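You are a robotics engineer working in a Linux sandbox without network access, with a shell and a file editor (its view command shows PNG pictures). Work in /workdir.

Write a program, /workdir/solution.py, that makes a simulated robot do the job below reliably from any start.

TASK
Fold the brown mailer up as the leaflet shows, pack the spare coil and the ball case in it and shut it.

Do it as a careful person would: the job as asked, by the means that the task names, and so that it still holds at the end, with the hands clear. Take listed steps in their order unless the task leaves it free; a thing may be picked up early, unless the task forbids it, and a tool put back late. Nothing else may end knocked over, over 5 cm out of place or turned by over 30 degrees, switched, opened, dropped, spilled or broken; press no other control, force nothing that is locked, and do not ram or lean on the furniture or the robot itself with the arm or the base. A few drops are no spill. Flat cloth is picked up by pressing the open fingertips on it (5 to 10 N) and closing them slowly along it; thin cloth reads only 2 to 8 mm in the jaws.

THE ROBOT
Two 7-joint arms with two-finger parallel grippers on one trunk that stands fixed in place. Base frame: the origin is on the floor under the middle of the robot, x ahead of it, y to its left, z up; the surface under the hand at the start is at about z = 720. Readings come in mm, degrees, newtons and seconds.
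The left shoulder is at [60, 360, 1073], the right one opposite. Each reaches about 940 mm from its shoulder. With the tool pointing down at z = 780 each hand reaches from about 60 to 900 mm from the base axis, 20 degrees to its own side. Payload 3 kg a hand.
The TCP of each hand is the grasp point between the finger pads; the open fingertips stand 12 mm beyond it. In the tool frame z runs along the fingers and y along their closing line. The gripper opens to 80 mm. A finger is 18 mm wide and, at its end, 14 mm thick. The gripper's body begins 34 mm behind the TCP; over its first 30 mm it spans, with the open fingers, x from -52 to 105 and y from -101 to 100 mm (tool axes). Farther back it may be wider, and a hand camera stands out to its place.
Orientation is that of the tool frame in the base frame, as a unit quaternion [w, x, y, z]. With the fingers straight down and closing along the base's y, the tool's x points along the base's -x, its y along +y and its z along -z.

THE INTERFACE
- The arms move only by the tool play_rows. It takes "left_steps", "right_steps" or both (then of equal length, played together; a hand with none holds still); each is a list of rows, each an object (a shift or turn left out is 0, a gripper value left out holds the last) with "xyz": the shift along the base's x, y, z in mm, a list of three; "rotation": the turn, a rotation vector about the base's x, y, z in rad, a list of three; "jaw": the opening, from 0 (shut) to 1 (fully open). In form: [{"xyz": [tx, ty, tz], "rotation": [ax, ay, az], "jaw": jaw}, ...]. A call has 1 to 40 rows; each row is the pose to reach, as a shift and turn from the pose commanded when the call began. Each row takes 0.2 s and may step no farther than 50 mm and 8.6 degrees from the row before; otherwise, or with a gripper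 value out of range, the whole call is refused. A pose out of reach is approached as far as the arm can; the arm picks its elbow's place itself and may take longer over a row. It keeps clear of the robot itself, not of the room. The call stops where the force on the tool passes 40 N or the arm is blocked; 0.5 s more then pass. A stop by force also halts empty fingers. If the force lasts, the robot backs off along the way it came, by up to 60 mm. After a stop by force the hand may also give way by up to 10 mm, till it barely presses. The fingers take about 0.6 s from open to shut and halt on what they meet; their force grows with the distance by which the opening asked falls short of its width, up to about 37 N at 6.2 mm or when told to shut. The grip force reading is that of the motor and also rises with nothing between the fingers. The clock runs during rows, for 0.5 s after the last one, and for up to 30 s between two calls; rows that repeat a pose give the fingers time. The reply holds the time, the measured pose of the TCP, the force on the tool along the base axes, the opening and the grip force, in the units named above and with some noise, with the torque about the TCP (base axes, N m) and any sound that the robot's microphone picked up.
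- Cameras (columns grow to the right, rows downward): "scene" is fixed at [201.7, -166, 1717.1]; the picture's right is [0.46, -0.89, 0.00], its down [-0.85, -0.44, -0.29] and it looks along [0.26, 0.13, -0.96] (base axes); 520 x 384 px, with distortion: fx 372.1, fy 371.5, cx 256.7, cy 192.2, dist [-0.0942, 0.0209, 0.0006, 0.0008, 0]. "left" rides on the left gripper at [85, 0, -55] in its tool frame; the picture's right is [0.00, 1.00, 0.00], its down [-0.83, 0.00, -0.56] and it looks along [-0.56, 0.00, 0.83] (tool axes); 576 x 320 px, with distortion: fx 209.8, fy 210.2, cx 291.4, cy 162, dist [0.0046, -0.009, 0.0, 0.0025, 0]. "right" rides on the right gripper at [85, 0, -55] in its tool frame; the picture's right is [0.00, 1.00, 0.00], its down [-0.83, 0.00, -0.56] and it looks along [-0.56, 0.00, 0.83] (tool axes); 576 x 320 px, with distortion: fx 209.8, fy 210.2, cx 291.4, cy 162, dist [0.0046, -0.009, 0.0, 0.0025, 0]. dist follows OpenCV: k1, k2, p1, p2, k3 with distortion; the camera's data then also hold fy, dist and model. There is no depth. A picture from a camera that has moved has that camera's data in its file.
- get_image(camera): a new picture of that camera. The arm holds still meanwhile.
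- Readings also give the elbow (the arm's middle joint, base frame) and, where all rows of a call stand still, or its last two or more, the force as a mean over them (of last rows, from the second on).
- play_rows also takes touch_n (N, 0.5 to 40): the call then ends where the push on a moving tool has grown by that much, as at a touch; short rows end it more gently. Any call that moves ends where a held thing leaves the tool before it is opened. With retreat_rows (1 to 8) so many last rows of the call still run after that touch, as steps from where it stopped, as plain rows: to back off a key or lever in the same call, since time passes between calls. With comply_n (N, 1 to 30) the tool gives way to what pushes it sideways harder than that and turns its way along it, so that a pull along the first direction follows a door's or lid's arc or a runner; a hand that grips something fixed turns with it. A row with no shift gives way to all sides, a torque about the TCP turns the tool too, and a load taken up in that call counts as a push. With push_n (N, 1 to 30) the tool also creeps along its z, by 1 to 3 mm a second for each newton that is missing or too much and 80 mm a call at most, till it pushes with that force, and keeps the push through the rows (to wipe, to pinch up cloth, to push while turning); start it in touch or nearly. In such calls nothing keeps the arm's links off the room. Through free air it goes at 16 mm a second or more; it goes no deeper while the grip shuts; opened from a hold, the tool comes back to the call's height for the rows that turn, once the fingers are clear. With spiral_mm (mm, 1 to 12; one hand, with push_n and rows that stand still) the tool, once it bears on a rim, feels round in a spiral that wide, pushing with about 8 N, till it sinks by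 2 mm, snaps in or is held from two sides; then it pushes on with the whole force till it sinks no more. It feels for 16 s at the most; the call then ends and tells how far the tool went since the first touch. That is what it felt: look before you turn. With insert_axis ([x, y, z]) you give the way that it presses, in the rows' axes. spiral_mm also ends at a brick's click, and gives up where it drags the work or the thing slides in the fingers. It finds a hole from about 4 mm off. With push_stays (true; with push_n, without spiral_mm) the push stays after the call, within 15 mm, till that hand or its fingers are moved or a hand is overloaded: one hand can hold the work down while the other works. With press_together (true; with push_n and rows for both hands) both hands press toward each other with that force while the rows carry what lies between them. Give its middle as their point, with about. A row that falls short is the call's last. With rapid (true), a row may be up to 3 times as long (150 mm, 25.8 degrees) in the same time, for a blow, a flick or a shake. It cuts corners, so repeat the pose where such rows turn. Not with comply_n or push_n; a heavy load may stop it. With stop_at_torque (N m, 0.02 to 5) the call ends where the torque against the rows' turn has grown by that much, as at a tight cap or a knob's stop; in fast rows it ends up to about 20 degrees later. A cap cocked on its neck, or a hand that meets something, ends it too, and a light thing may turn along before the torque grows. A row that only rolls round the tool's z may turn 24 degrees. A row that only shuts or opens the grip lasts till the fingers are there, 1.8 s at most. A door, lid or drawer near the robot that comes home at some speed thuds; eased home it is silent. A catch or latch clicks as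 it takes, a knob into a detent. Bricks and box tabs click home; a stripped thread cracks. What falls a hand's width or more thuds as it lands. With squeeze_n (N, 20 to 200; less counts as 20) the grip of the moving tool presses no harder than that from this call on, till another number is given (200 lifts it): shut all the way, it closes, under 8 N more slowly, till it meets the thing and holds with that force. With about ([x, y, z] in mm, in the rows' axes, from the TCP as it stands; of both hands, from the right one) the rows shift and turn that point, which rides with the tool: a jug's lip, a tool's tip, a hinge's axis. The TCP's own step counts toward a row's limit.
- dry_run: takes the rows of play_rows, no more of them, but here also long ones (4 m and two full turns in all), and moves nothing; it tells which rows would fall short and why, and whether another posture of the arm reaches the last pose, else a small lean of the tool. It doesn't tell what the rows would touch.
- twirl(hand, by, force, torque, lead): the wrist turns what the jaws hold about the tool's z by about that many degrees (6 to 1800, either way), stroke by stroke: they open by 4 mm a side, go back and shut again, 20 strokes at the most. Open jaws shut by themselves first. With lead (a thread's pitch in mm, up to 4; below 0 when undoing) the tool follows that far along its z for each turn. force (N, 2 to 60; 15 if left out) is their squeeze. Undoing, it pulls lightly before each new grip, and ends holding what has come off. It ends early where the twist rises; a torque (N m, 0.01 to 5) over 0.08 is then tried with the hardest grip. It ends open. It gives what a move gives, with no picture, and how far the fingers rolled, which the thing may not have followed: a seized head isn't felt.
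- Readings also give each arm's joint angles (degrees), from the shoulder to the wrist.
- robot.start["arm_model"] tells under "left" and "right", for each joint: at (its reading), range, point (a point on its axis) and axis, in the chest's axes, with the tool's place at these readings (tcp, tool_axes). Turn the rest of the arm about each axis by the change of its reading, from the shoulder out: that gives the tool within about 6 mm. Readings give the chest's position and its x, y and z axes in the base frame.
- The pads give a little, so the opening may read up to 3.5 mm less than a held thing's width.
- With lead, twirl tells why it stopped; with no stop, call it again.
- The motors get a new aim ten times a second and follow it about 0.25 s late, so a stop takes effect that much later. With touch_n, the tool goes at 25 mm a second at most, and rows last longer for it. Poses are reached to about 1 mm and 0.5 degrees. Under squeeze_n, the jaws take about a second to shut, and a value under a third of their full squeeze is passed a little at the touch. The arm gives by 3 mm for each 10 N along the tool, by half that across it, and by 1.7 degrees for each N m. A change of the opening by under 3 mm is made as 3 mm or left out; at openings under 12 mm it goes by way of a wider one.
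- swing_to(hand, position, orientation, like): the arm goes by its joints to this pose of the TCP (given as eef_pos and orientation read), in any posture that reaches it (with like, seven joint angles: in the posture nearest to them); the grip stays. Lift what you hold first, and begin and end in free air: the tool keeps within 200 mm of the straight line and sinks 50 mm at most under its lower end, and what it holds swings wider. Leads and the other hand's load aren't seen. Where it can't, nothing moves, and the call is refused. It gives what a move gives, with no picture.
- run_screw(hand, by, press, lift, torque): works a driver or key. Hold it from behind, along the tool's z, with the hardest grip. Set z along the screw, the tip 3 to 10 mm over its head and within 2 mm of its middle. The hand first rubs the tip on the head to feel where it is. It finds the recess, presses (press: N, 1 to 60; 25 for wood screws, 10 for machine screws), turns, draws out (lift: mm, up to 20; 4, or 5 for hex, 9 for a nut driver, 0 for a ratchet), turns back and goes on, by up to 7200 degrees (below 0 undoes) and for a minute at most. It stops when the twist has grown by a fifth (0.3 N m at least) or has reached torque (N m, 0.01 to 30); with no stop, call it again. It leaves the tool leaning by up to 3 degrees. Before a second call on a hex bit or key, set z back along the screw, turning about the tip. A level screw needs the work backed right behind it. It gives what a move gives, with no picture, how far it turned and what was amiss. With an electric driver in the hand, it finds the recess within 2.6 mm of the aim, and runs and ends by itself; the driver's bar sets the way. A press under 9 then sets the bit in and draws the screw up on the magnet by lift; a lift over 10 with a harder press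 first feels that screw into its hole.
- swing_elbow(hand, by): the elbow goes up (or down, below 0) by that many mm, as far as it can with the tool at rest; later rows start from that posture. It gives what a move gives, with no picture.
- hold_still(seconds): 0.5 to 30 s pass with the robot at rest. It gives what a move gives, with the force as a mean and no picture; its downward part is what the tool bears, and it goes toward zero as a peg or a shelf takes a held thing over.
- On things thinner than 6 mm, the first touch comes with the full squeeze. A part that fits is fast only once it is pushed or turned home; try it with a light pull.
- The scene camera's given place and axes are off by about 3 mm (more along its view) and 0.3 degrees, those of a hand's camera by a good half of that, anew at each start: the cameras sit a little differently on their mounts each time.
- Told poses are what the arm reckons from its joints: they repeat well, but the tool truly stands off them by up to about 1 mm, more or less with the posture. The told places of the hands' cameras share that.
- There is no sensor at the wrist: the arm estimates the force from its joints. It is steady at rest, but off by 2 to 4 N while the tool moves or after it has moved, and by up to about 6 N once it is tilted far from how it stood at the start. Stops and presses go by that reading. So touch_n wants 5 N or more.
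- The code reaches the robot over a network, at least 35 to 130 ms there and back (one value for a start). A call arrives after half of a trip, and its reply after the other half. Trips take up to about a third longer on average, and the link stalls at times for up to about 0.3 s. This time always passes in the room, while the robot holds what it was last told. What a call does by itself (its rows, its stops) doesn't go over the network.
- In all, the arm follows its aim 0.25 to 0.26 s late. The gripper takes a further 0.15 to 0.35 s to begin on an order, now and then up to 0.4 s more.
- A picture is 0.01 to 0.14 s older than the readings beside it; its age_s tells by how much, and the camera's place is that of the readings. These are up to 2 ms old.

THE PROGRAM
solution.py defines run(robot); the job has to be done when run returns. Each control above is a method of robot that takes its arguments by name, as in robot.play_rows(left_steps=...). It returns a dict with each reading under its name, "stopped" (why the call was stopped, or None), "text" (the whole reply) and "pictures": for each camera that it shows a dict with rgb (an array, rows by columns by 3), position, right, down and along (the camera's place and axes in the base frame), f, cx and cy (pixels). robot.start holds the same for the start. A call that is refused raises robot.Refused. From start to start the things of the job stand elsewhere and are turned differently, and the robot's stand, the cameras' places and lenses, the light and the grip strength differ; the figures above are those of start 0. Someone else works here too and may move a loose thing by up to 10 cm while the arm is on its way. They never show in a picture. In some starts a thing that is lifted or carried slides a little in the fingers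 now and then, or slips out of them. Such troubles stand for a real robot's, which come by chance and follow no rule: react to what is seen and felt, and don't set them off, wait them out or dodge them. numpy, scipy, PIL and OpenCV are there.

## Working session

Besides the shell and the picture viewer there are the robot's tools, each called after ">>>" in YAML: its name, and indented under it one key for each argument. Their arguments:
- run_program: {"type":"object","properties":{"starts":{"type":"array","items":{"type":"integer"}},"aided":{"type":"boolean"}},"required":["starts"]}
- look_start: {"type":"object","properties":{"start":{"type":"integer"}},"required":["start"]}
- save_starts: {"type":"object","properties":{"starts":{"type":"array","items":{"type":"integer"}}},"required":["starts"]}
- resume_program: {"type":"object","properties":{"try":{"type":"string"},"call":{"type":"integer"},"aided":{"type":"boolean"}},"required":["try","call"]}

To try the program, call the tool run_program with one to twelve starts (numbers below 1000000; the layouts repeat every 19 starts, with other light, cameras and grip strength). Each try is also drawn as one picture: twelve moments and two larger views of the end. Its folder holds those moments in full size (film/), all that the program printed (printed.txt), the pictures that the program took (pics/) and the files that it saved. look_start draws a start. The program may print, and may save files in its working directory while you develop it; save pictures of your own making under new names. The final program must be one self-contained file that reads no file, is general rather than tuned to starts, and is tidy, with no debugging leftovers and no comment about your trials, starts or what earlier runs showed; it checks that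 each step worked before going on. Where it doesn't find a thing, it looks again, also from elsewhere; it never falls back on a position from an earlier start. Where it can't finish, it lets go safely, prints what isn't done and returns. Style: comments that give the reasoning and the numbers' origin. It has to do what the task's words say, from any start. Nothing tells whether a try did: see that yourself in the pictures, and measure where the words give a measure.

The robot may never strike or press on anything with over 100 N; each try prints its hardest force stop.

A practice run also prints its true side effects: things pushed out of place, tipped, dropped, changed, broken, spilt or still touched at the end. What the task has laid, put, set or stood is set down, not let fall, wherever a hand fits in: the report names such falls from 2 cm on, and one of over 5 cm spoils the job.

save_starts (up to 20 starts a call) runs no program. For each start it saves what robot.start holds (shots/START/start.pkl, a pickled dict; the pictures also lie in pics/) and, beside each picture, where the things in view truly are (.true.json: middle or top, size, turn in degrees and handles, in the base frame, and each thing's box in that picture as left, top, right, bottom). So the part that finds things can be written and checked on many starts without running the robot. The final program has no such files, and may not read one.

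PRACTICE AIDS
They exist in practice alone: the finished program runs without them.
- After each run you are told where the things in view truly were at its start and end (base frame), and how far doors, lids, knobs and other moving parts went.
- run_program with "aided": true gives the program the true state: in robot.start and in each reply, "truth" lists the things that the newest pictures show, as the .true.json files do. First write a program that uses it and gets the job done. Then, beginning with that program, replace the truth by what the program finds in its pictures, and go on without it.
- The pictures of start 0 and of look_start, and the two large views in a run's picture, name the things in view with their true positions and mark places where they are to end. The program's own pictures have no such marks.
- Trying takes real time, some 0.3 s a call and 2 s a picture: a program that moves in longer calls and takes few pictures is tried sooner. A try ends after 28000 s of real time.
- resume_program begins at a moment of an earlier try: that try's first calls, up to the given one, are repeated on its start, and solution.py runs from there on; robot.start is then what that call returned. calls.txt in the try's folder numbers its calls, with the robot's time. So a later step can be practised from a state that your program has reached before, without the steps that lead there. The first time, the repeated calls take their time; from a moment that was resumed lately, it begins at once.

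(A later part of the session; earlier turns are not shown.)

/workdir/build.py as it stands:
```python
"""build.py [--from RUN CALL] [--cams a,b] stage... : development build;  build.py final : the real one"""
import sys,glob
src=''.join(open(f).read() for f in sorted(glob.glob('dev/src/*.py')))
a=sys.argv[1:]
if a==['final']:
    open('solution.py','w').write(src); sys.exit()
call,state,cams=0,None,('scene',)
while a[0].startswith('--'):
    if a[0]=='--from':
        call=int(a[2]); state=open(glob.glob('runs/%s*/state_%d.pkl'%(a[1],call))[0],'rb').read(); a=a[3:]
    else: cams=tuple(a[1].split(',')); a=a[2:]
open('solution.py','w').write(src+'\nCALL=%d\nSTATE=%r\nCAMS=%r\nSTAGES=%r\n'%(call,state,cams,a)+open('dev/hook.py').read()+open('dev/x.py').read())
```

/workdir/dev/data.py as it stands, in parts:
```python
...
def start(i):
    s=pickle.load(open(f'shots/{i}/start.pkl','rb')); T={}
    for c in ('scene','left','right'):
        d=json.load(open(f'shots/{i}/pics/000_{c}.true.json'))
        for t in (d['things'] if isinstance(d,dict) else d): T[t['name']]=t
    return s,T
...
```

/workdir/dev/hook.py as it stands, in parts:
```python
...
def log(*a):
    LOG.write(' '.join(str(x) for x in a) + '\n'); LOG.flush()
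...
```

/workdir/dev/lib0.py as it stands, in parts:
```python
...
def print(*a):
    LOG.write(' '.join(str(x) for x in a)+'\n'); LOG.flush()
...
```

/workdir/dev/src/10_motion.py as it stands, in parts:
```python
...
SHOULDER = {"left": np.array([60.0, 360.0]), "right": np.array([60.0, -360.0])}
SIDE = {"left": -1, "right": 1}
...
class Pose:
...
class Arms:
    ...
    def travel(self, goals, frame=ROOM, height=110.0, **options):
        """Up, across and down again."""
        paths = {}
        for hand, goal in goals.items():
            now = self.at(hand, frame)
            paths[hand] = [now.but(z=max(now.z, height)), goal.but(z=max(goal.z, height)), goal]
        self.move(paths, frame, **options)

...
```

View /workdir/a.png

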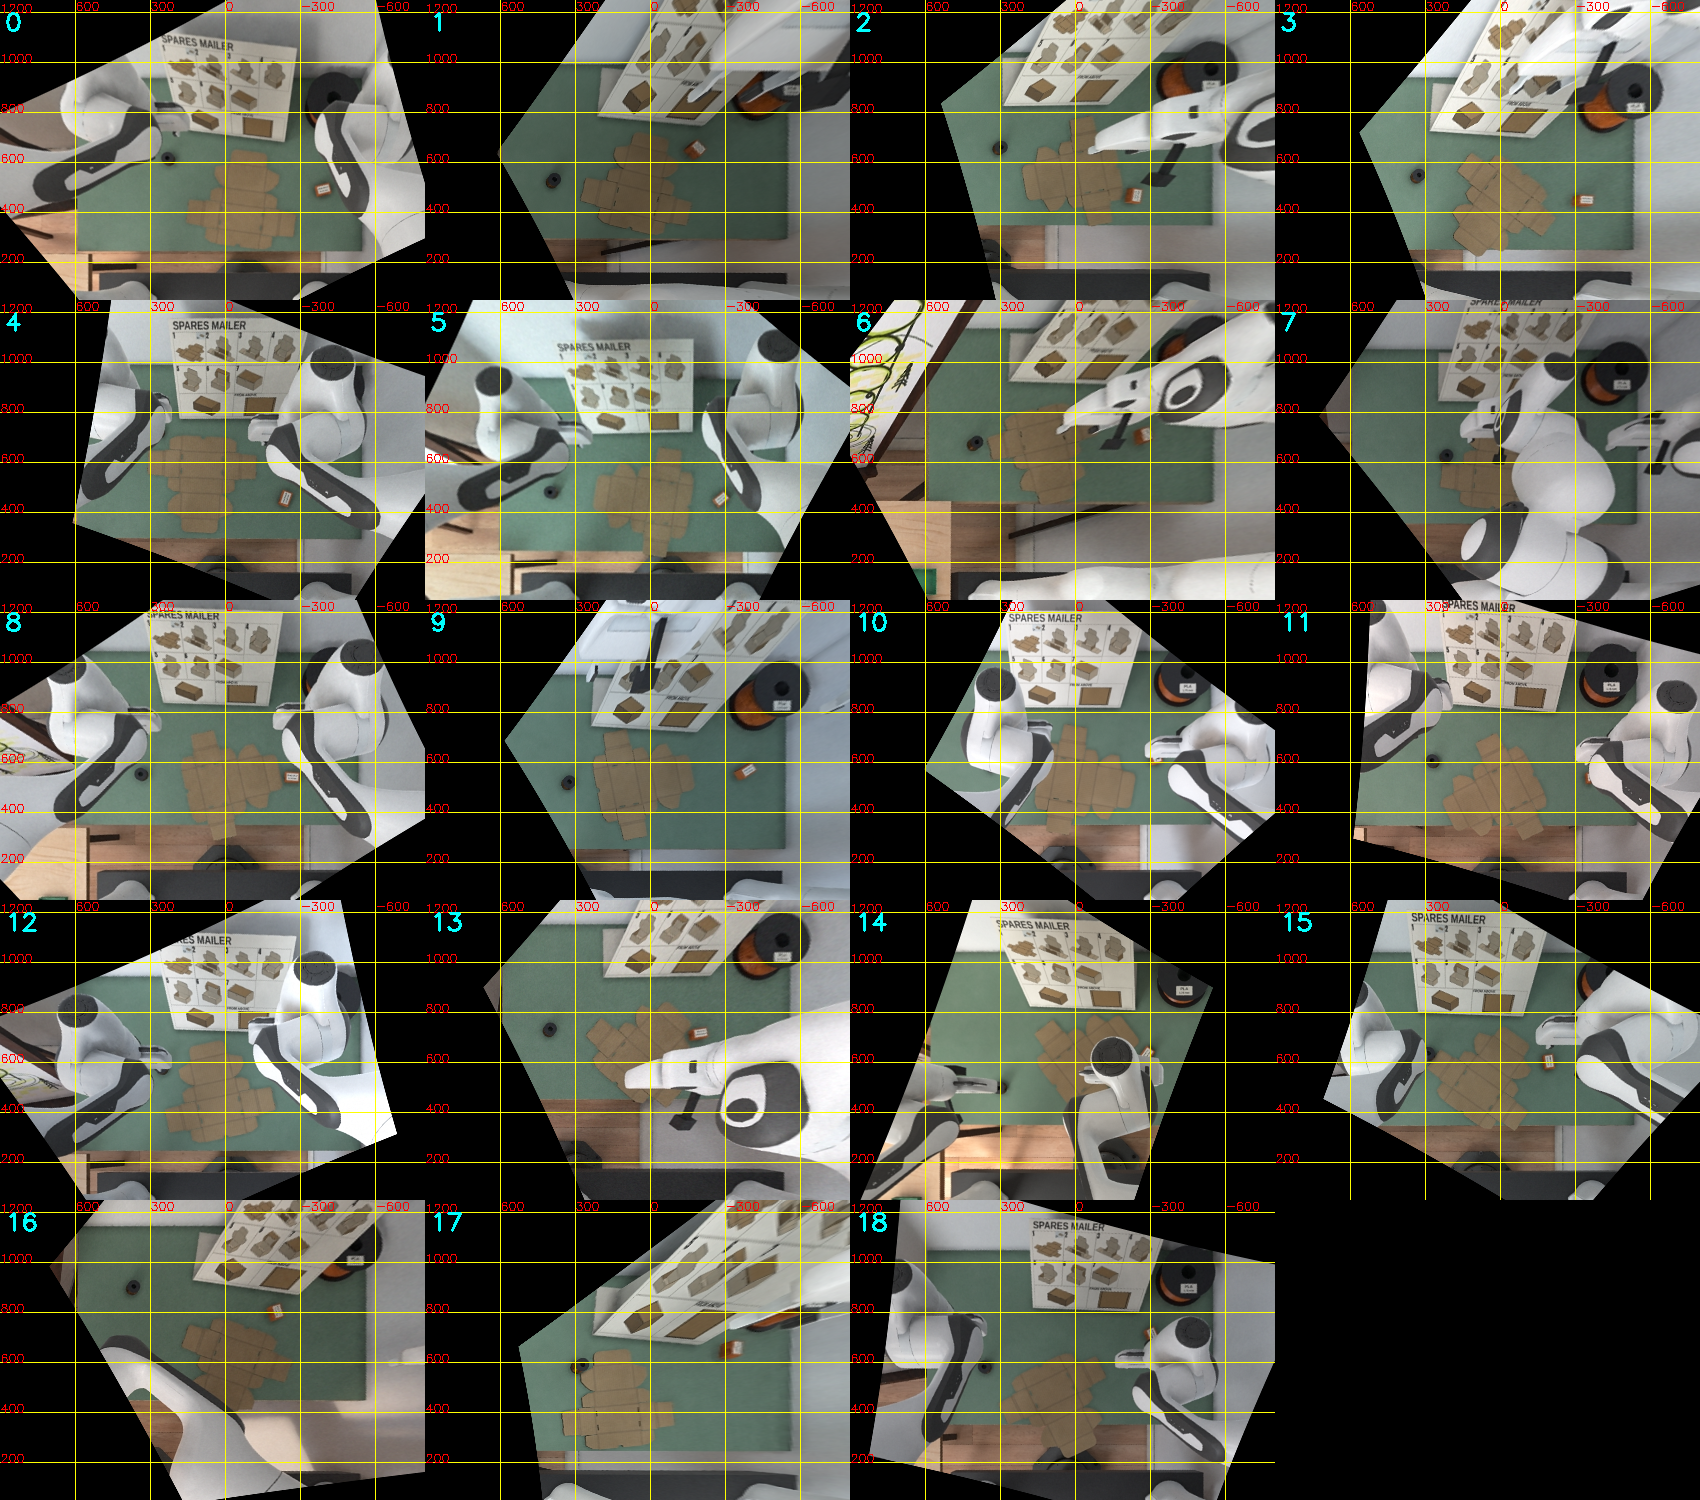

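```bash
cd /workdir; cat > dev/x.py <<'E'
def snap(job, tag, cams=('left','right','scene')):
    p = job.arms.robot; P = {}; T = {}
    for c in cams:
        r = p.get_image(camera=c); P[c] = r['pictures'][c]; T.update(p.new)
    pickle.dump((P, T, dict(p.T)), open('snap_%s.pkl' % tag, 'wb'))
def sv(job, tag, x, y, z=330, lean=15, cams=('left','right','scene')):
    job.arms.travel({h: Pose((x, -SIDE[h] * y), z, -SIDE[h] * 90, (0, SIDE[h] * lean), jaw=80) for h in SHOULDER}, height=z)
    log(tag, job.arms.reading['clock'], job.arms.reading['right_elbow'], job.arms.reading['left_elbow'], job.arms.reading['left_joint angles'], job.arms.reading['right_joint angles'])
    snap(job, tag, cams)
E
python3 - <<'E'
import sys; sys.path.insert(0,'dev'); from data import *
globals().update(src()); np.set_printoptions(precision=0,suppress=True,linewidth=200)
for i in range(19):
    s,T=start(i)
    class R: start=s
    a=Arms(R); print(i,[(a.aim[h].xy,round(a.aim[h].z),round(a.aim[h].camera),a.aim[h].lean) for h in SHOULDER], s['right_elbow'])
E
python3 build.py 'sv(job,"a",520,250)'
```

```text
0 [(array([571., 139.]), 298, 180, array([-0.,  0.])), (array([ 532., -393.]), 317, -180, array([-0.,  0.]))] [84.0, -362.1, 1398.9]
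1 [(array([459., 290.]), 329, 180, array([ 0., -0.])), (array([ 652., -158.]), 252, -180, array([-0.,  0.]))] [232.9, -308.1, 1345.1]
2 [(array([542., 188.]), 255, 180, array([-0.,  0.])), (array([ 525., -251.]), 287, -180, array([-0.,  0.]))] [101.0, -345.9, 1397.2]
3 [(array([631., 192.]), 241, 180, array([-0.,  0.])), (array([ 616., -302.]), 317, -180, array([-0.,  0.]))] [163.0, -350.2, 1383.1]
4 [(array([597., 260.]), 306, 180, array([-0.,  0.])), (array([ 550., -137.]), 306, -180, array([-0.,  0.]))] [141.9, -322.9, 1387.0]
5 [(array([574., 219.]), 243, 180, array([-0.,  0.])), (array([ 585., -301.]), 318, -180, array([-0., -0.]))] [134.2, -351.0, 1391.0]
6 [(array([550., 331.]), 254, 180, array([-0.,  0.])), (array([ 663., -168.]), 234, -180, array([-0.,  0.]))] [246.1, -309.1, 1336.0]
7 [(array([557., 189.]), 254, 180, array([-0.,  0.])), (array([ 511., -194.]), 300, -180, array([-0.,  0.]))] [95.1, -342.0, 1397.2]
8 [(array([614., 257.]), 285, 180, array([-0.,  0.])), (array([ 601., -236.]), 333, -180, array([-0.,  0.]))] [153.2, -339.9, 1384.8]
9 [(array([587., 376.]), 310, 180, array([-0.,  0.])), (array([ 503., -105.]), 326, -180, array([-0.,  0.]))] [107.9, -330.0, 1394.9]
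10 [(array([579., 206.]), 279, 180, array([ 0., -0.])), (array([ 544., -254.]), 270, -180, array([-0.,  0.]))] [125.0, -344.1, 1393.0]
11 [(array([628., 228.]), 289, 180, array([-0.,  0.])), (array([ 501., -301.]), 265, -180, array([-0.,  0.]))] [82.0, -352.1, 1399.1]
12 [(array([486., 225.]), 264, 180, array([-0.,  0.])), (array([ 541., -185.]), 294, -180, array([-0.,  0.]))] [126.0, -334.9, 1391.6]
13 [(array([445., 273.]), 317, 180, array([-0., -0.])), (array([ 510., -111.]), 309, -180, array([-0.,  0.]))] [117.1, -326.9, 1393.2]
14 [(array([473., 239.]), 262, 180, array([-0.,  0.])), (array([ 496., -221.]), 296, -180, array([-0.,  0.]))] [75.8, -347.2, 1398.9]
15 [(array([547., 374.]), 235, 180, array([-0.,  0.])), (array([ 531., -114.]), 336, -180, array([-0.,  0.]))] [124.0, -326.1, 1391.0]
16 [(array([445., 741.]), 312, 180, array([-0.,  0.])), (array([ 501., -204.]), 338, -180, array([-0.,  0.]))] [68.1, -349.0, 1398.8]
17 [(array([500., 269.]), 243, 180, array([ 0., -0.])), (array([480., -70.]), 326, -180, array([-0.,  0.]))] [105.1, -325.9, 1394.9]
18 [(array([588., 363.]), 341, 180, array([-0.,  0.])), (array([ 529., -187.]), 245, -180, array([-0.,  0.]))] [139.1, -330.9, 1388.2]
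```

>>> run_program:
  starts: [0,1,2,3,4,5,6,7,8,9,10,11]
  aided: true

```text
start 0: the program ran to its end; ended at 4 s after 4 calls; force stops 0; side effects: none; picture: runs/059_start0/film.png
truly, at the start (base frame, mm): brown mailer middle [381.0, -61.0, 721.0], turned -98.0 degrees; spare coil middle [616.0, 228.0, 729.0], turned 70.0 degrees; brown mailer inside top [385.0, -62.0, 723.0], turned -98.0 degrees; ball case middle [493.0, -387.0, 729.0], turned -76.0 degrees; brown mailer left lid wing middle [557.0, 15.0, 721.0], turned to 0.0 degrees (shut 90.0, open 0.0); brown mailer left back ear middle [476.0, 35.0, 721.0], turned to 0.0 degrees (shut 90.0, open 0.0); brown mailer left inner wall middle [405.0, 123.0, 721.0], turned to 0.0 degrees (shut 90.0, open 0.0); brown mailer left wall top middle [401.0, 90.0, 721.0], turned to 0.0 degrees (shut 90.0, open 0.0); brown mailer left outer wall middle [396.0, 57.0, 721.0], turned to -0.0 degrees (shut 90.0, open 0.0); leaflet middle [806.0, -38.0, 853.0], turned -97.0 degrees; brown mailer lid middle [544.0, -83.0, 721.0], turned to -0.0 degrees (shut 90.0, open 0.0); brown mailer back wall middle [463.0, -72.0, 721.0], turned to -0.0 degrees (shut 90.0, open 0.0); brown mailer right lid wing middle [531.0, -181.0, 721.0], turned to 0.0 degrees (shut 90.0, open 0.0); brown mailer tuck flap middle [621.0, -93.0, 721.0], turned to -0.0 degrees (shut 90.0, open 0.0); brown mailer right inner wall middle [356.0, -246.0, 721.0], turned to 0.0 degrees (shut 90.0, open 0.0); brown mailer right back ear middle [447.0, -179.0, 721.0], turned to 0.0 degrees (shut 90.0, open 0.0)
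truly, at the end (base frame, mm): brown mailer middle [381.0, -61.0, 721.0], turned -98.0 degrees; spare coil middle [616.0, 228.0, 729.0], turned 70.0 degrees; brown mailer inside top [385.0, -62.0, 723.0], turned -98.0 degrees; ball case middle [493.0, -387.0, 729.0], turned -76.0 degrees; brown mailer right lid wing middle [531.0, -181.0, 721.0], turned to 0.0 degrees (shut 90.0, open 0.0); brown mailer right back ear middle [447.0, -179.0, 721.0], turned to 0.0 degrees (shut 90.0, open 0.0); brown mailer right wall top middle [361.0, -213.0, 721.0], turned to 0.0 degrees (shut 90.0, open 0.0); brown mailer right inner wall middle [356.0, -246.0, 721.0], turned to 0.0 degrees (shut 90.0, open 0.0); brown mailer lid middle [544.0, -83.0, 721.0], turned to -0.0 degrees (shut 90.0, open 0.0); brown mailer right outer wall middle [365.0, -179.0, 721.0], turned to -0.0 degrees (shut 90.0, open 0.0); brown mailer left inner wall middle [405.0, 123.0, 721.0], turned to 0.0 degrees (shut 90.0, open 0.0); brown mailer tuck flap middle [621.0, -93.0, 721.0], turned to -0.0 degrees (shut 90.0, open 0.0); brown mailer back wall middle [463.0, -72.0, 721.0], turned to -0.0 degrees (shut 90.0, open 0.0); brown mailer left wall top middle [401.0, 90.0, 721.0], turned to 0.0 degrees (shut 90.0, open 0.0); brown mailer left back ear middle [476.0, 35.0, 721.0], turned to 0.0 degrees (shut 90.0, open 0.0); brown mailer left outer wall middle [396.0, 57.0, 721.0], turned to -0.0 degrees (shut 90.0, open 0.0)
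truly, parts that move: brown mailer left lid wing turns from 90 (shut) to 0 (open) degrees: 0 at the start, 0 to 0 on the way, 0 at the end; brown mailer left back ear turns from 90 (shut) to 0 (open) degrees: 0 at the start, 0 to 0 on the way, 0 at the end; brown mailer left inner wall turns from 90 (shut) to 0 (open) degrees: 0 at the start, 0 to 0 on the way, 0 at the end; brown mailer left wall top turns from 90 (shut) to 0 (open) degrees: 0 at the start, 0 to 0 on the way, 0 at the end; brown mailer left outer wall turns from 90 (shut) to 0 (open) degrees: -0 at the start, -0 to -0 on the way, -0 at the end; brown mailer lid turns from 90 (shut) to 0 (open) degrees: -0 at the start, -0 to -0 on the way, -0 at the end; brown mailer back wall turns from 90 (shut) to 0 (open) degrees: -0 at the start, -0 to -0 on the way, -0 at the end; brown mailer right lid wing turns from 90 (shut) to 0 (open) degrees: 0 at the start, 0 to 0 on the way, 0 at the end

start 1: the program ran to its end; ended at 4 s after 4 calls; force stops 0; side effects: none; picture: runs/059_start1/film.png
truly, at the start (base frame, mm): brown mailer middle [446.0, 64.0, 721.0], turned -103.0 degrees; spare coil middle [523.0, 398.0, 729.0], turned 75.0 degrees; brown mailer inside top [450.0, 64.0, 723.0], turned -103.0 degrees; ball case middle [646.0, -158.0, 729.0], turned 46.0 degrees; brown mailer right lid wing middle [584.0, -70.0, 721.0], turned to 0.0 degrees (shut 90.0, open 0.0); brown mailer tuck flap middle [682.0, 10.0, 721.0], turned to -0.0 degrees (shut 90.0, open 0.0); brown mailer right back ear middle [501.0, -59.0, 721.0], turned to 0.0 degrees (shut 90.0, open 0.0); leaflet middle [861.0, 2.0, 853.0], turned -95.0 degrees; brown mailer lid middle [606.0, 27.0,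 721.0], turned to -0.0 degrees (shut 90.0, open 0.0); brown mailer left inner wall middle [488.0, 246.0, 721.0], turned to 0.0 degrees (shut 90.0, open 0.0); brown mailer left wall top middle [480.0, 213.0, 721.0], turned to 0.0 degrees (shut 90.0, open 0.0); brown mailer back wall middle [527.0, 46.0, 721.0], turned to -0.0 degrees (shut 90.0, open 0.0); brown mailer left outer wall middle [473.0, 180.0, 721.0], turned to -0.0 degrees (shut 90.0, open 0.0); brown mailer left front ear middle [391.0, 188.0, 721.0], turned to -0.0 degrees (shut 90.0, open 0.0); brown mailer right inner wall middle [404.0, -117.0, 721.0], turned to 0.0 degrees (shut 90.0, open 0.0); brown mailer right wall top middle [411.0, -84.0, 721.0], turned to 0.0 degrees (shut 90.0, open 0.0)
truly, at the end (base frame, mm): brown mailer middle [446.0, 64.0, 721.0], turned -103.0 degrees; spare coil middle [523.0, 398.0, 729.0], turned 75.0 degrees; brown mailer inside top [450.0, 64.0, 723.0], turned -103.0 degrees; ball case middle [646.0, -158.0, 729.0], turned 46.0 degrees; brown mailer left inner wall middle [488.0, 246.0, 721.0], turned to 0.0 degrees (shut 90.0, open 0.0); brown mailer left wall top middle [480.0, 213.0, 721.0], turned to 0.0 degrees (shut 90.0, open 0.0); brown mailer left outer wall middle [473.0, 180.0, 721.0], turned to -0.0 degrees (shut 90.0, open 0.0); brown mailer left back ear middle [550.0, 151.0, 721.0], turned to 0.0 degrees (shut 90.0, open 0.0); brown mailer left front ear middle [391.0, 188.0, 721.0], turned to -0.0 degrees (shut 90.0, open 0.0); brown mailer left lid wing middle [628.0, 124.0, 721.0], turned to 0.0 degrees (shut 90.0, open 0.0); brown mailer right inner wall middle [404.0, -117.0, 721.0], turned to 0.0 degrees (shut 90.0, open 0.0); brown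 mailer right lid wing middle [584.0, -70.0, 721.0], turned to 0.0 degrees (shut 90.0, open 0.0); brown mailer right back ear middle [501.0, -59.0, 721.0], turned to 0.0 degrees (shut 90.0, open 0.0); brown mailer right wall top middle [411.0, -84.0, 721.0], turned to 0.0 degrees (shut 90.0, open 0.0); brown mailer back wall middle [527.0, 46.0, 721.0], turned to -0.0 degrees (shut 90.0, open 0.0); brown mailer right outer wall middle [419.0, -51.0, 721.0], turned to -0.0 degrees (shut 90.0, open 0.0)
truly, parts that move: brown mailer right lid wing turns from 90 (shut) to 0 (open) degrees: 0 at the start, 0 to 0 on the way, 0 at the end; brown mailer tuck flap turns from 90 (shut) to 0 (open) degrees: -0 at the start, -0 to -0 on the way, -0 at the end; brown mailer right back ear turns from 90 (shut) to 0 (open) degrees: 0 at the start, 0 to 0 on the way, 0 at the end; brown mailer lid turns from 90 (shut) to 0 (open) degrees: -0 at the start, -0 to -0 on the way, -0 at the end; brown mailer left inner wall turns from 90 (shut) to 0 (open) degrees: 0 at the start, 0 to 0 on the way, 0 at the end; brown mailer left wall top turns from 90 (shut) to 0 (open) degrees: 0 at the start, 0 to 0 on the way, 0 at the end; brown mailer back wall turns from 90 (shut) to 0 (open) degrees: -0 at the start, -0 to -0 on the way, -0 at the end; brown mailer left outer wall turns from 90 (shut) to 0 (open) degrees: -0 at the start, -0 to -0 on the way, -0 at the end

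start 2: the program ran to its end; ended at 4 s after 4 calls; force stops 0; side effects: none; picture: runs/059_start2/film.png
truly, at the start (base frame, mm): brown mailer middle [567.0, -53.0, 721.0], turned 11.0 degrees; spare coil middle [656.0, 315.0, 729.0], turned -148.0 degrees; brown mailer inside top [566.0, -49.0, 723.0], turned 11.0 degrees; ball case middle [467.0, -215.0, 729.0], turned 171.0 degrees; brown mailer tuck flap middle [523.0, 185.0, 721.0], turned to -0.0 degrees (shut 90.0, open 0.0); brown mailer lid middle [537.0, 109.0, 721.0], turned to -0.0 degrees (shut 90.0, open 0.0); brown mailer right lid wing middle [634.0, 127.0, 721.0], turned to 0.0 degrees (shut 90.0, open 0.0); brown mailer left lid wing middle [439.0, 91.0, 721.0], turned to 0.0 degrees (shut 90.0, open 0.0); brown mailer back wall middle [552.0, 29.0, 721.0], turned to -0.0 degrees (shut 90.0, open 0.0); brown mailer left front ear middle [476.0, -153.0, 721.0], turned to -0.0 degrees (shut 90.0, open 0.0); brown mailer right back ear middle [658.0, 47.0, 721.0], turned to 0.0 degrees (shut 90.0, open 0.0); brown mailer front wall middle [582.0, -134.0, 721.0], turned to 0.0 degrees (shut 90.0, open 0.0); brown mailer left back ear middle [446.0, 8.0, 721.0], turned to 0.0 degrees (shut 90.0, open 0.0); brown mailer left outer wall middle [450.0, -74.0, 721.0], turned to -0.0 degrees (shut 90.0, open 0.0); brown mailer left wall top middle [417.0, -81.0, 721.0], turned to 0.0 degrees (shut 90.0, open 0.0); brown mailer right front ear middle [688.0, -113.0, 721.0], turned to -0.0 degrees (shut 90.0, open 0.0)
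truly, at the end (base frame, mm): brown mailer middle [567.0, -53.0, 721.0], turned 11.0 degrees; spare coil middle [656.0, 315.0, 729.0], turned -148.0 degrees; brown mailer inside top [566.0, -49.0, 723.0], turned 11.0 degrees; ball case middle [467.0, -215.0, 729.0], turned 171.0 degrees; brown mailer tuck flap middle [523.0, 185.0, 721.0], turned to -0.0 degrees (shut 90.0, open 0.0); brown mailer left front ear middle [476.0, -153.0, 721.0], turned to -0.0 degrees (shut 90.0, open 0.0); brown mailer front wall middle [582.0, -134.0, 721.0], turned to 0.0 degrees (shut 90.0, open 0.0); brown mailer lid middle [537.0, 109.0, 721.0], turned to -0.0 degrees (shut 90.0, open 0.0); brown mailer right lid wing middle [634.0, 127.0, 721.0], turned to 0.0 degrees (shut 90.0, open 0.0); brown mailer left lid wing middle [439.0, 91.0, 721.0], turned to 0.0 degrees (shut 90.0, open 0.0); brown mailer left outer wall middle [450.0, -74.0, 721.0], turned to -0.0 degrees (shut 90.0, open 0.0); brown mailer left wall top middle [417.0, -81.0, 721.0], turned to 0.0 degrees (shut 90.0, open 0.0); brown mailer left inner wall middle [384.0, -87.0, 721.0], turned to 0.0 degrees (shut 90.0, open 0.0); brown mailer right front ear middle [688.0, -113.0, 721.0], turned to -0.0 degrees (shut 90.0, open 0.0); brown mailer back wall middle [552.0, 29.0, 721.0], turned to -0.0 degrees (shut 90.0, open 0.0); brown mailer right back ear middle [658.0, 47.0, 721.0], turned to 0.0 degrees (shut 90.0, open 0.0)
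truly, parts that move: brown mailer tuck flap turns from 90 (shut) to 0 (open) degrees: -0 at the start, -0 to -0 on the way, -0 at the end; brown mailer lid turns from 90 (shut) to 0 (open) degrees: -0 at the start, -0 to -0 on the way, -0 at the end; brown mailer right lid wing turns from 90 (shut) to 0 (open) degrees: 0 at the start, 0 to 0 on the way, 0 at the end; brown mailer left lid wing turns from 90 (shut) to 0 (open) degrees: 0 at the start, 0 to 0 on the way, 0 at the end; brown mailer back wall turns from 90 (shut) to 0 (open) degrees: -0 at the start, -0 to -0 on the way, -0 at the end; brown mailer left front ear turns from 90 (shut) to 0 (open) degrees: -0 at the start, -0 to -0 on the way, -0 at the end; brown mailer right back ear turns from 90 (shut) to 0 (open) degrees: 0 at the start, 0 to 0 on the way, 0 at the end; brown mailer front wall turns from 90 (shut) to 0 (open) degrees: 0 at the start, 0 to 0 on the way, 0 at the end

start 3: the program ran to its end; ended at 4 s after 4 calls; force stops 0; side effects: none; picture: runs/059_start3/film.png
truly, at the start (base frame, mm): brown mailer middle [471.0, -26.0, 721.0], turned 53.0 degrees; spare coil middle [541.0, 336.0, 729.0], turned 53.0 degrees; brown mailer inside top [468.0, -24.0, 723.0], turned 53.0 degrees; ball case middle [444.0, -322.0, 729.0], turned -93.0 degrees; brown mailer right inner wall middle [584.0, 122.0, 721.0], turned to 0.0 degrees (shut 90.0, open 0.0); leaflet middle [808.0, 69.0, 853.0], turned -94.0 degrees; brown mailer right wall top middle [564.0, 95.0, 721.0], turned to 0.0 degrees (shut 90.0, open 0.0); brown mailer right outer wall middle [544.0, 68.0, 721.0], turned to -0.0 degrees (shut 90.0, open 0.0); brown mailer right back ear middle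 [472.0, 109.0, 721.0], turned to 0.0 degrees (shut 90.0, open 0.0); brown mailer right front ear middle [602.0, 10.0, 721.0], turned to -0.0 degrees (shut 90.0, open 0.0); brown mailer right lid wing middle [401.0, 153.0, 721.0], turned to 0.0 degrees (shut 90.0, open 0.0); filament spool middle [820.0, -415.0, 752.0], turned -90.0 degrees; brown mailer back wall middle [405.0, 24.0, 721.0], turned to -0.0 degrees (shut 90.0, open 0.0); brown mailer front wall middle [537.0, -76.0, 721.0], turned to 0.0 degrees (shut 90.0, open 0.0); brown mailer left front ear middle [471.0, -162.0, 721.0], turned to -0.0 degrees (shut 90.0, open 0.0); brown mailer lid middle [341.0, 73.0, 721.0], turned to -0.0 degrees (shut 90.0, open 0.0)
truly, at the end (base frame, mm): brown mailer middle [471.0, -26.0, 721.0], turned 53.0 degrees; spare coil middle [541.0, 336.0, 729.0], turned 53.0 degrees; brown mailer inside top [468.0, -24.0, 723.0], turned 53.0 degrees; ball case middle [444.0, -322.0, 729.0], turned -93.0 degrees; brown mailer left front ear middle [471.0, -162.0, 721.0], turned to -0.0 degrees (shut 90.0, open 0.0); brown mailer right inner wall middle [584.0, 122.0, 721.0], turned to 0.0 degrees (shut 90.0, open 0.0); brown mailer right back ear middle [472.0, 109.0, 721.0], turned to 0.0 degrees (shut 90.0, open 0.0); brown mailer right lid wing middle [401.0, 153.0, 721.0], turned to 0.0 degrees (shut 90.0, open 0.0); brown mailer right wall top middle [564.0, 95.0, 721.0], turned to 0.0 degrees (shut 90.0, open 0.0); brown mailer left wall top middle [379.0, -148.0, 721.0], turned to 0.0 degrees (shut 90.0, open 0.0); brown mailer front wall middle [537.0, -76.0, 721.0], turned to 0.0 degrees (shut 90.0, open 0.0); brown mailer left outer wall middle [399.0, -121.0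, 721.0], turned to -0.0 degrees (shut 90.0, open 0.0); brown mailer left inner wall middle [359.0, -174.0, 721.0], turned to 0.0 degrees (shut 90.0, open 0.0); brown mailer right outer wall middle [544.0, 68.0, 721.0], turned to -0.0 degrees (shut 90.0, open 0.0); brown mailer lid middle [341.0, 73.0, 721.0], turned to -0.0 degrees (shut 90.0, open 0.0); brown mailer right front ear middle [602.0, 10.0, 721.0], turned to -0.0 degrees (shut 90.0, open 0.0)
truly, parts that move: brown mailer right inner wall turns from 90 (shut) to 0 (open) degrees: 0 at the start, 0 to 0 on the way, 0 at the end; brown mailer right wall top turns from 90 (shut) to 0 (open) degrees: 0 at the start, 0 to 0 on the way, 0 at the end; brown mailer right outer wall turns from 90 (shut) to 0 (open) degrees: -0 at the start, -0 to -0 on the way, -0 at the end; brown mailer right back ear turns from 90 (shut) to 0 (open) degrees: 0 at the start, 0 to 0 on the way, 0 at the end; brown mailer right front ear turns from 90 (shut) to 0 (open) degrees: -0 at the start, -0 to -0 on the way, -0 at the end; brown mailer right lid wing turns from 90 (shut) to 0 (open) degrees: 0 at the start, 0 to 0 on the way, 0 at the end; brown mailer back wall turns from 90 (shut) to 0 (open) degrees: -0 at the start, -0 to -0 on the way, -0 at the end; brown mailer front wall turns from 90 (shut) to 0 (open) degrees: 0 at the start, 0 to 0 on the way, 0 at the end

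start 4: the program ran to its end; ended at 4 s after 4 calls; force stops 0; side effects: none; picture: runs/059_start4/film.png
truly, at the start (base frame, mm): brown mailer middle [593.0, 95.0, 721.0], turned 88.0 degrees; spare coil middle [722.0, 269.0, 729.0], turned 142.0 degrees; brown mailer inside top [589.0, 96.0, 723.0], turned 88.0 degrees; ball case middle [458.0, -235.0, 729.0], turned -19.0 degrees; brown mailer right wall top middle [599.0, 248.0, 721.0], turned to 0.0 degrees (shut 90.0, open 0.0); brown mailer right inner wall middle [601.0, 281.0, 721.0], turned to 0.0 degrees (shut 90.0, open 0.0); brown mailer right outer wall middle [598.0, 214.0, 721.0], turned to -0.0 degrees (shut 90.0, open 0.0); brown mailer left inner wall middle [586.0, -91.0, 721.0], turned to 0.0 degrees (shut 90.0, open 0.0); brown mailer left wall top middle [587.0, -57.0, 721.0], turned to 0.0 degrees (shut 90.0, open 0.0); brown mailer right back ear middle [516.0, 206.0, 721.0], turned to 0.0 degrees (shut 90.0, open 0.0); brown mailer right front ear middle [679.0, 200.0, 721.0], turned to -0.0 degrees (shut 90.0, open 0.0); brown mailer left outer wall middle [589.0, -24.0, 721.0], turned to -0.0 degrees (shut 90.0, open 0.0); brown mailer left back ear middle [507.0, -9.0, 721.0], turned to 0.0 degrees (shut 90.0, open 0.0); brown mailer left front ear middle [671.0, -16.0, 721.0], turned to -0.0 degrees (shut 90.0, open 0.0); brown mailer right lid wing middle [433.0, 201.0, 721.0], turned to 0.0 degrees (shut 90.0, open 0.0); brown mailer back wall middle [510.0, 99.0, 721.0], turned to -0.0 degrees (shut 90.0, open 0.0)
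truly, at the end (base frame, mm): brown mailer middle [593.0, 95.0, 721.0], turned 88.0 degrees; spare coil middle [722.0, 269.0, 729.0], turned 142.0 degrees; brown mailer inside top [589.0, 96.0, 723.0], turned 88.0 degrees; ball case middle [458.0, -235.0, 729.0], turned -19.0 degrees; brown mailer right back ear middle [516.0, 206.0, 721.0], turned to 0.0 degrees (shut 90.0, open 0.0); brown mailer right wall top middle [599.0, 248.0, 721.0], turned to 0.0 degrees (shut 90.0, open 0.0); brown mailer right outer wall middle [598.0, 214.0, 721.0], turned to -0.0 degrees (shut 90.0, open 0.0); brown mailer right inner wall middle [601.0, 281.0, 721.0], turned to 0.0 degrees (shut 90.0, open 0.0); brown mailer right lid wing middle [433.0, 201.0, 721.0], turned to 0.0 degrees (shut 90.0, open 0.0); brown mailer back wall middle [510.0, 99.0, 721.0], turned to -0.0 degrees (shut 90.0, open 0.0); brown mailer right front ear middle [679.0, 200.0, 721.0], turned to -0.0 degrees (shut 90.0, open 0.0); brown mailer left inner wall middle [586.0, -91.0, 721.0], turned to 0.0 degrees (shut 90.0, open 0.0); brown mailer lid middle [429.0, 102.0, 721.0], turned to -0.0 degrees (shut 90.0, open 0.0); brown mailer left wall top middle [587.0, -57.0, 721.0], turned to 0.0 degrees (shut 90.0, open 0.0); brown mailer front wall middle [676.0, 92.0, 721.0], turned to 0.0 degrees (shut 90.0, open 0.0); brown mailer tuck flap middle [351.0, 105.0, 721.0], turned to -0.0 degrees (shut 90.0, open 0.0)
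truly, parts that move: brown mailer right wall top turns from 90 (shut) to 0 (open) degrees: 0 at the start, 0 to 0 on the way, 0 at the end; brown mailer right inner wall turns from 90 (shut) to 0 (open) degrees: 0 at the start, 0 to 0 on the way, 0 at the end; brown mailer right outer wall turns from 90 (shut) to 0 (open) degrees: -0 at the start, -0 to -0 on the way, -0 at the end; brown mailer left inner wall turns from 90 (shut) to 0 (open) degrees: 0 at the start, 0 to 0 on the way, 0 at the end; brown mailer left wall top turns from 90 (shut) to 0 (open) degrees: 0 at the start, 0 to 0 on the way, 0 at the end; brown mailer right back ear turns from 90 (shut) to 0 (open) degrees: 0 at the start, 0 to 0 on the way, 0 at the end; brown mailer right front ear turns from 90 (shut) to 0 (open) degrees: -0 at the start, -0 to -0 on the way, -0 at the end; brown mailer left outer wall turns from 90 (shut) to 0 (open) degrees: -0 at the start, -0 to -0 on the way, -0 at the end

start 5: the program ran to its end; ended at 4 s after 4 calls; force stops 0; side effects: none; picture: runs/059_start5/film.png
truly, at the start (base frame, mm): brown mailer middle [447.0, -53.0, 721.0], turned -8.0 degrees; spare coil middle [482.0, 386.0, 729.0], turned -85.0 degrees; brown mailer inside top [447.0, -49.0, 723.0], turned -8.0 degrees; ball case middle [458.0, -287.0, 729.0], turned 129.0 degrees; brown mailer tuck flap middle [482.0, 187.0, 721.0], turned to -0.0 degrees (shut 90.0, open 0.0); brown mailer right lid wing middle [569.0, 96.0, 721.0], turned to 0.0 degrees (shut 90.0, open 0.0); brown mailer lid middle [471.0, 110.0, 721.0], turned to -0.0 degrees (shut 90.0, open 0.0); brown mailer right back ear middle [566.0, 12.0, 721.0], turned to 0.0 degrees (shut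 90.0, open 0.0); brown mailer back wall middle [459.0, 29.0, 721.0], turned to -0.0 degrees (shut 90.0, open 0.0); brown mailer left lid wing middle [373.0, 124.0, 721.0], turned to 0.0 degrees (shut 90.0, open 0.0); leaflet middle [820.0, 39.0, 853.0], turned -89.0 degrees; brown mailer right front ear middle [542.0, -149.0, 721.0], turned to -0.0 degrees (shut 90.0, open 0.0); brown mailer left back ear middle [352.0, 44.0, 721.0], turned to 0.0 degrees (shut 90.0, open 0.0); brown mailer right outer wall middle [565.0, -70.0, 721.0], turned to -0.0 degrees (shut 90.0, open 0.0); brown mailer right wall top middle [598.0, -75.0, 721.0], turned to 0.0 degrees (shut 90.0, open 0.0); filament spool middle [820.0, -415.0, 752.0], turned -90.0 degrees
truly, at the end (base frame, mm): brown mailer middle [447.0, -53.0, 721.0], turned -8.0 degrees; spare coil middle [482.0, 386.0, 729.0], turned -85.0 degrees; brown mailer inside top [447.0, -49.0, 723.0], turned -8.0 degrees; ball case middle [458.0, -287.0, 729.0], turned 129.0 degrees; brown mailer tuck flap middle [482.0, 187.0, 721.0], turned to -0.0 degrees (shut 90.0, open 0.0); brown mailer right front ear middle [542.0, -149.0, 721.0], turned to -0.0 degrees (shut 90.0, open 0.0); brown mailer front wall middle [435.0, -135.0, 721.0], turned to 0.0 degrees (shut 90.0, open 0.0); brown mailer lid middle [471.0, 110.0, 721.0], turned to -0.0 degrees (shut 90.0, open 0.0); brown mailer right lid wing middle [569.0, 96.0, 721.0], turned to 0.0 degrees (shut 90.0, open 0.0); brown mailer right outer wall middle [565.0, -70.0, 721.0], turned to -0.0 degrees (shut 90.0, open 0.0); brown mailer right wall top middle [598.0, -75.0, 721.0], turned to 0.0 degrees (shut 90.0, open 0.0); brown mailer left lid wing middle [373.0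, 124.0, 721.0], turned to 0.0 degrees (shut 90.0, open 0.0); brown mailer right inner wall middle [631.0, -80.0, 721.0], turned to 0.0 degrees (shut 90.0, open 0.0); brown mailer back wall middle [459.0, 29.0, 721.0], turned to -0.0 degrees (shut 90.0, open 0.0); brown mailer left front ear middle [328.0, -118.0, 721.0], turned to -0.0 degrees (shut 90.0, open 0.0); brown mailer right back ear middle [566.0, 12.0, 721.0], turned to 0.0 degrees (shut 90.0, open 0.0)
truly, parts that move: brown mailer tuck flap turns from 90 (shut) to 0 (open) degrees: -0 at the start, -0 to -0 on the way, -0 at the end; brown mailer right lid wing turns from 90 (shut) to 0 (open) degrees: 0 at the start, 0 to 0 on the way, 0 at the end; brown mailer lid turns from 90 (shut) to 0 (open) degrees: -0 at the start, -0 to -0 on the way, -0 at the end; brown mailer right back ear turns from 90 (shut) to 0 (open) degrees: 0 at the start, 0 to 0 on the way, 0 at the end; brown mailer back wall turns from 90 (shut) to 0 (open) degrees: -0 at the start, -0 to -0 on the way, -0 at the end; brown mailer left lid wing turns from 90 (shut) to 0 (open) degrees: 0 at the start, 0 to 0 on the way, 0 at the end; brown mailer right front ear turns from 90 (shut) to 0 (open) degrees: -0 at the start, -0 to -0 on the way, -0 at the end; brown mailer left back ear turns from 90 (shut) to 0 (open) degrees: 0 at the start, 0 to 0 on the way, 0 at the end

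start 6: the program ran to its end; ended at 4 s after 4 calls; force stops 0; side effects: none; picture: runs/059_start6/film.png
truly, at the start (base frame, mm): brown mailer middle [710.0, 143.0, 721.0], turned 104.0 degrees; spare coil middle [676.0, 418.0, 729.0], turned -150.0 degrees; brown mailer inside top [706.0, 142.0, 723.0], turned 104.0 degrees; ball case middle [708.0, -247.0, 729.0], turned -167.0 degrees; brown mailer right inner wall middle [665.0, 324.0, 721.0], turned to 0.0 degrees (shut 90.0, open 0.0); brown mailer right back ear middle [605.0, 229.0, 721.0], turned to 0.0 degrees (shut 90.0, open 0.0); brown mailer left inner wall middle [754.0, -38.0, 721.0], turned to 0.0 degrees (shut 90.0, open 0.0); brown mailer right wall top middle [673.0, 292.0, 721.0], turned to 0.0 degrees (shut 90.0, open 0.0); brown mailer right lid wing middle [526.0, 200.0, 721.0], turned to 0.0 degrees (shut 90.0, open 0.0); brown mailer right outer wall middle [681.0, 259.0, 721.0], turned to -0.0 degrees (shut 90.0, open 0.0); brown mailer left wall top middle [746.0, -5.0, 721.0], turned to 0.0 degrees (shut 90.0, open 0.0); brown mailer left back ear middle [656.0, 19.0, 721.0], turned to 0.0 degrees (shut 90.0, open 0.0); brown mailer left lid wing middle [574.0, 7.0, 721.0], turned to 0.0 degrees (shut 90.0, open 0.0); brown mailer left outer wall middle [738.0, 28.0, 721.0], turned to -0.0 degrees (shut 90.0, open 0.0); brown mailer back wall middle [629.0, 123.0, 721.0], turned to -0.0 degrees (shut 90.0, open 0.0); brown mailer right front ear middle [763.0, 267.0, 721.0], turned to -0.0 degrees (shut 90.0, open 0.0)
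truly, at the end (base frame, mm): brown mailer middle [710.0, 143.0, 721.0], turned 104.0 degrees; spare coil middle [676.0, 418.0, 729.0], turned -150.0 degrees; brown mailer inside top [706.0, 142.0, 723.0], turned 104.0 degrees; ball case middle [708.0, -247.0, 729.0], turned -167.0 degrees; brown mailer right lid wing middle [526.0, 200.0, 721.0], turned to 0.0 degrees (shut 90.0, open 0.0); brown mailer right back ear middle [605.0, 229.0, 721.0], turned to 0.0 degrees (shut 90.0, open 0.0); brown mailer lid middle [550.0, 104.0, 721.0], turned to -0.0 degrees (shut 90.0, open 0.0); brown mailer right wall top middle [673.0, 292.0, 721.0], turned to 0.0 degrees (shut 90.0, open 0.0); brown mailer right outer wall middle [681.0, 259.0, 721.0], turned to -0.0 degrees (shut 90.0, open 0.0); brown mailer right inner wall middle [665.0, 324.0, 721.0], turned to 0.0 degrees (shut 90.0, open 0.0); brown mailer back wall middle [629.0, 123.0, 721.0], turned to -0.0 degrees (shut 90.0, open 0.0); brown mailer tuck flap middle [475.0, 85.0, 721.0], turned to -0.0 degrees (shut 90.0, open 0.0); brown mailer right front ear middle [763.0, 267.0, 721.0], turned to -0.0 degrees (shut 90.0, open 0.0); brown mailer left lid wing middle [574.0, 7.0, 721.0], turned to 0.0 degrees (shut 90.0, open 0.0); brown mailer left back ear middle [656.0, 19.0, 721.0], turned to 0.0 degrees (shut 90.0, open 0.0); brown mailer front wall middle [790.0, 163.0, 721.0], turned to 0.0 degrees (shut 90.0, open 0.0)
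truly, parts that move: brown mailer right inner wall turns from 90 (shut) to 0 (open) degrees: 0 at the start, 0 to 0 on the way, 0 at the end; brown mailer right back ear turns from 90 (shut) to 0 (open) degrees: 0 at the start, 0 to 0 on the way, 0 at the end; brown mailer left inner wall turns from 90 (shut) to 0 (open) degrees: 0 at the start, 0 to 0 on the way, 0 at the end; brown mailer right wall top turns from 90 (shut) to 0 (open) degrees: 0 at the start, 0 to 0 on the way, 0 at the end; brown mailer right lid wing turns from 90 (shut) to 0 (open) degrees: 0 at the start, 0 to 0 on the way, 0 at the end; brown mailer right outer wall turns from 90 (shut) to 0 (open) degrees: -0 at the start, -0 to -0 on the way, -0 at the end; brown mailer left wall top turns from 90 (shut) to 0 (open) degrees: 0 at the start, 0 to 0 on the way, 0 at the end; brown mailer left back ear turns from 90 (shut) to 0 (open) degrees: 0 at the start, 0 to 0 on the way, 0 at the end

start 7: the program ran to its end; ended at 4 s after 4 calls; force stops 0; side effects: none; picture: runs/059_start7/film.png
truly, at the start (base frame, mm): brown mailer middle [521.0, 25.0, 721.0], turned -95.0 degrees; spare coil middle [614.0, 223.0, 729.0], turned -171.0 degrees; brown mailer inside top [525.0, 25.0, 723.0], turned -95.0 degrees; ball case middle [662.0, -241.0, 729.0], turned -132.0 degrees; brown mailer left wall top middle [535.0, 177.0, 721.0], turned to 0.0 degrees (shut 90.0, open 0.0); brown mailer left inner wall middle [538.0, 210.0, 721.0], turned to 0.0 degrees (shut 90.0, open 0.0); brown mailer left outer wall middle [532.0, 144.0, 721.0], turned to -0.0 degrees (shut 90.0, open 0.0); brown mailer left back ear middle [612.0, 125.0, 721.0], turned to 0.0 degrees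 (shut 90.0, open 0.0); brown mailer left front ear middle [450.0, 140.0, 721.0], turned to -0.0 degrees (shut 90.0, open 0.0); brown mailer left lid wing middle [694.0, 109.0, 721.0], turned to 0.0 degrees (shut 90.0, open 0.0); brown mailer right inner wall middle [504.0, -160.0, 721.0], turned to 0.0 degrees (shut 90.0, open 0.0); brown mailer right wall top middle [507.0, -127.0, 721.0], turned to 0.0 degrees (shut 90.0, open 0.0); brown mailer back wall middle [604.0, 18.0, 721.0], turned to -0.0 degrees (shut 90.0, open 0.0); brown mailer right outer wall middle [510.0, -93.0, 721.0], turned to -0.0 degrees (shut 90.0, open 0.0); brown mailer front wall middle [439.0, 33.0, 721.0], turned to 0.0 degrees (shut 90.0, open 0.0); brown mailer right back ear middle [592.0, -90.0, 721.0], turned to 0.0 degrees (shut 90.0, open 0.0)
truly, at the end (base frame, mm): brown mailer middle [521.0, 25.0, 721.0], turned -95.0 degrees; spare coil middle [614.0, 223.0, 729.0], turned -171.0 degrees; brown mailer inside top [525.0, 25.0, 723.0], turned -95.0 degrees; ball case middle [662.0, -241.0, 729.0], turned -132.0 degrees; brown mailer left inner wall middle [538.0, 210.0, 721.0], turned to 0.0 degrees (shut 90.0, open 0.0); brown mailer left wall top middle [535.0, 177.0, 721.0], turned to 0.0 degrees (shut 90.0, open 0.0); brown mailer right inner wall middle [504.0, -160.0, 721.0], turned to 0.0 degrees (shut 90.0, open 0.0); brown mailer left outer wall middle [532.0, 144.0, 721.0], turned to -0.0 degrees (shut 90.0, open 0.0); brown mailer right wall top middle [507.0, -127.0, 721.0], turned to 0.0 degrees (shut 90.0, open 0.0); brown mailer left front ear middle [450.0, 140.0, 721.0], turned to -0.0 degrees (shut 90.0, open 0.0); brown mailer left back ear middle [612.0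, 125.0, 721.0], turned to 0.0 degrees (shut 90.0, open 0.0); brown mailer right outer wall middle [510.0, -93.0, 721.0], turned to -0.0 degrees (shut 90.0, open 0.0); brown mailer right back ear middle [592.0, -90.0, 721.0], turned to 0.0 degrees (shut 90.0, open 0.0); brown mailer right front ear middle [430.0, -75.0, 721.0], turned to -0.0 degrees (shut 90.0, open 0.0); brown mailer right lid wing middle [676.0, -89.0, 721.0], turned to 0.0 degrees (shut 90.0, open 0.0); brown mailer left lid wing middle [694.0, 109.0, 721.0], turned to 0.0 degrees (shut 90.0, open 0.0)
truly, parts that move: brown mailer left wall top turns from 90 (shut) to 0 (open) degrees: 0 at the start, 0 to 0 on the way, 0 at the end; brown mailer left inner wall turns from 90 (shut) to 0 (open) degrees: 0 at the start, 0 to 0 on the way, 0 at the end; brown mailer left outer wall turns from 90 (shut) to 0 (open) degrees: -0 at the start, -0 to -0 on the way, -0 at the end; brown mailer left back ear turns from 90 (shut) to 0 (open) degrees: 0 at the start, 0 to 0 on the way, 0 at the end; brown mailer left front ear turns from 90 (shut) to 0 (open) degrees: -0 at the start, -0 to -0 on the way, -0 at the end; brown mailer left lid wing turns from 90 (shut) to 0 (open) degrees: 0 at the start, 0 to 0 on the way, 0 at the end; brown mailer right inner wall turns from 90 (shut) to 0 (open) degrees: 0 at the start, 0 to 0 on the way, 0 at the end; brown mailer right wall top turns from 90 (shut) to 0 (open) degrees: 0 at the start, 0 to 0 on the way, 0 at the end

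start 8: the program ran to its end; ended at 4 s after 4 calls; force stops 0; side effects: none; picture: runs/059_start8/film.png
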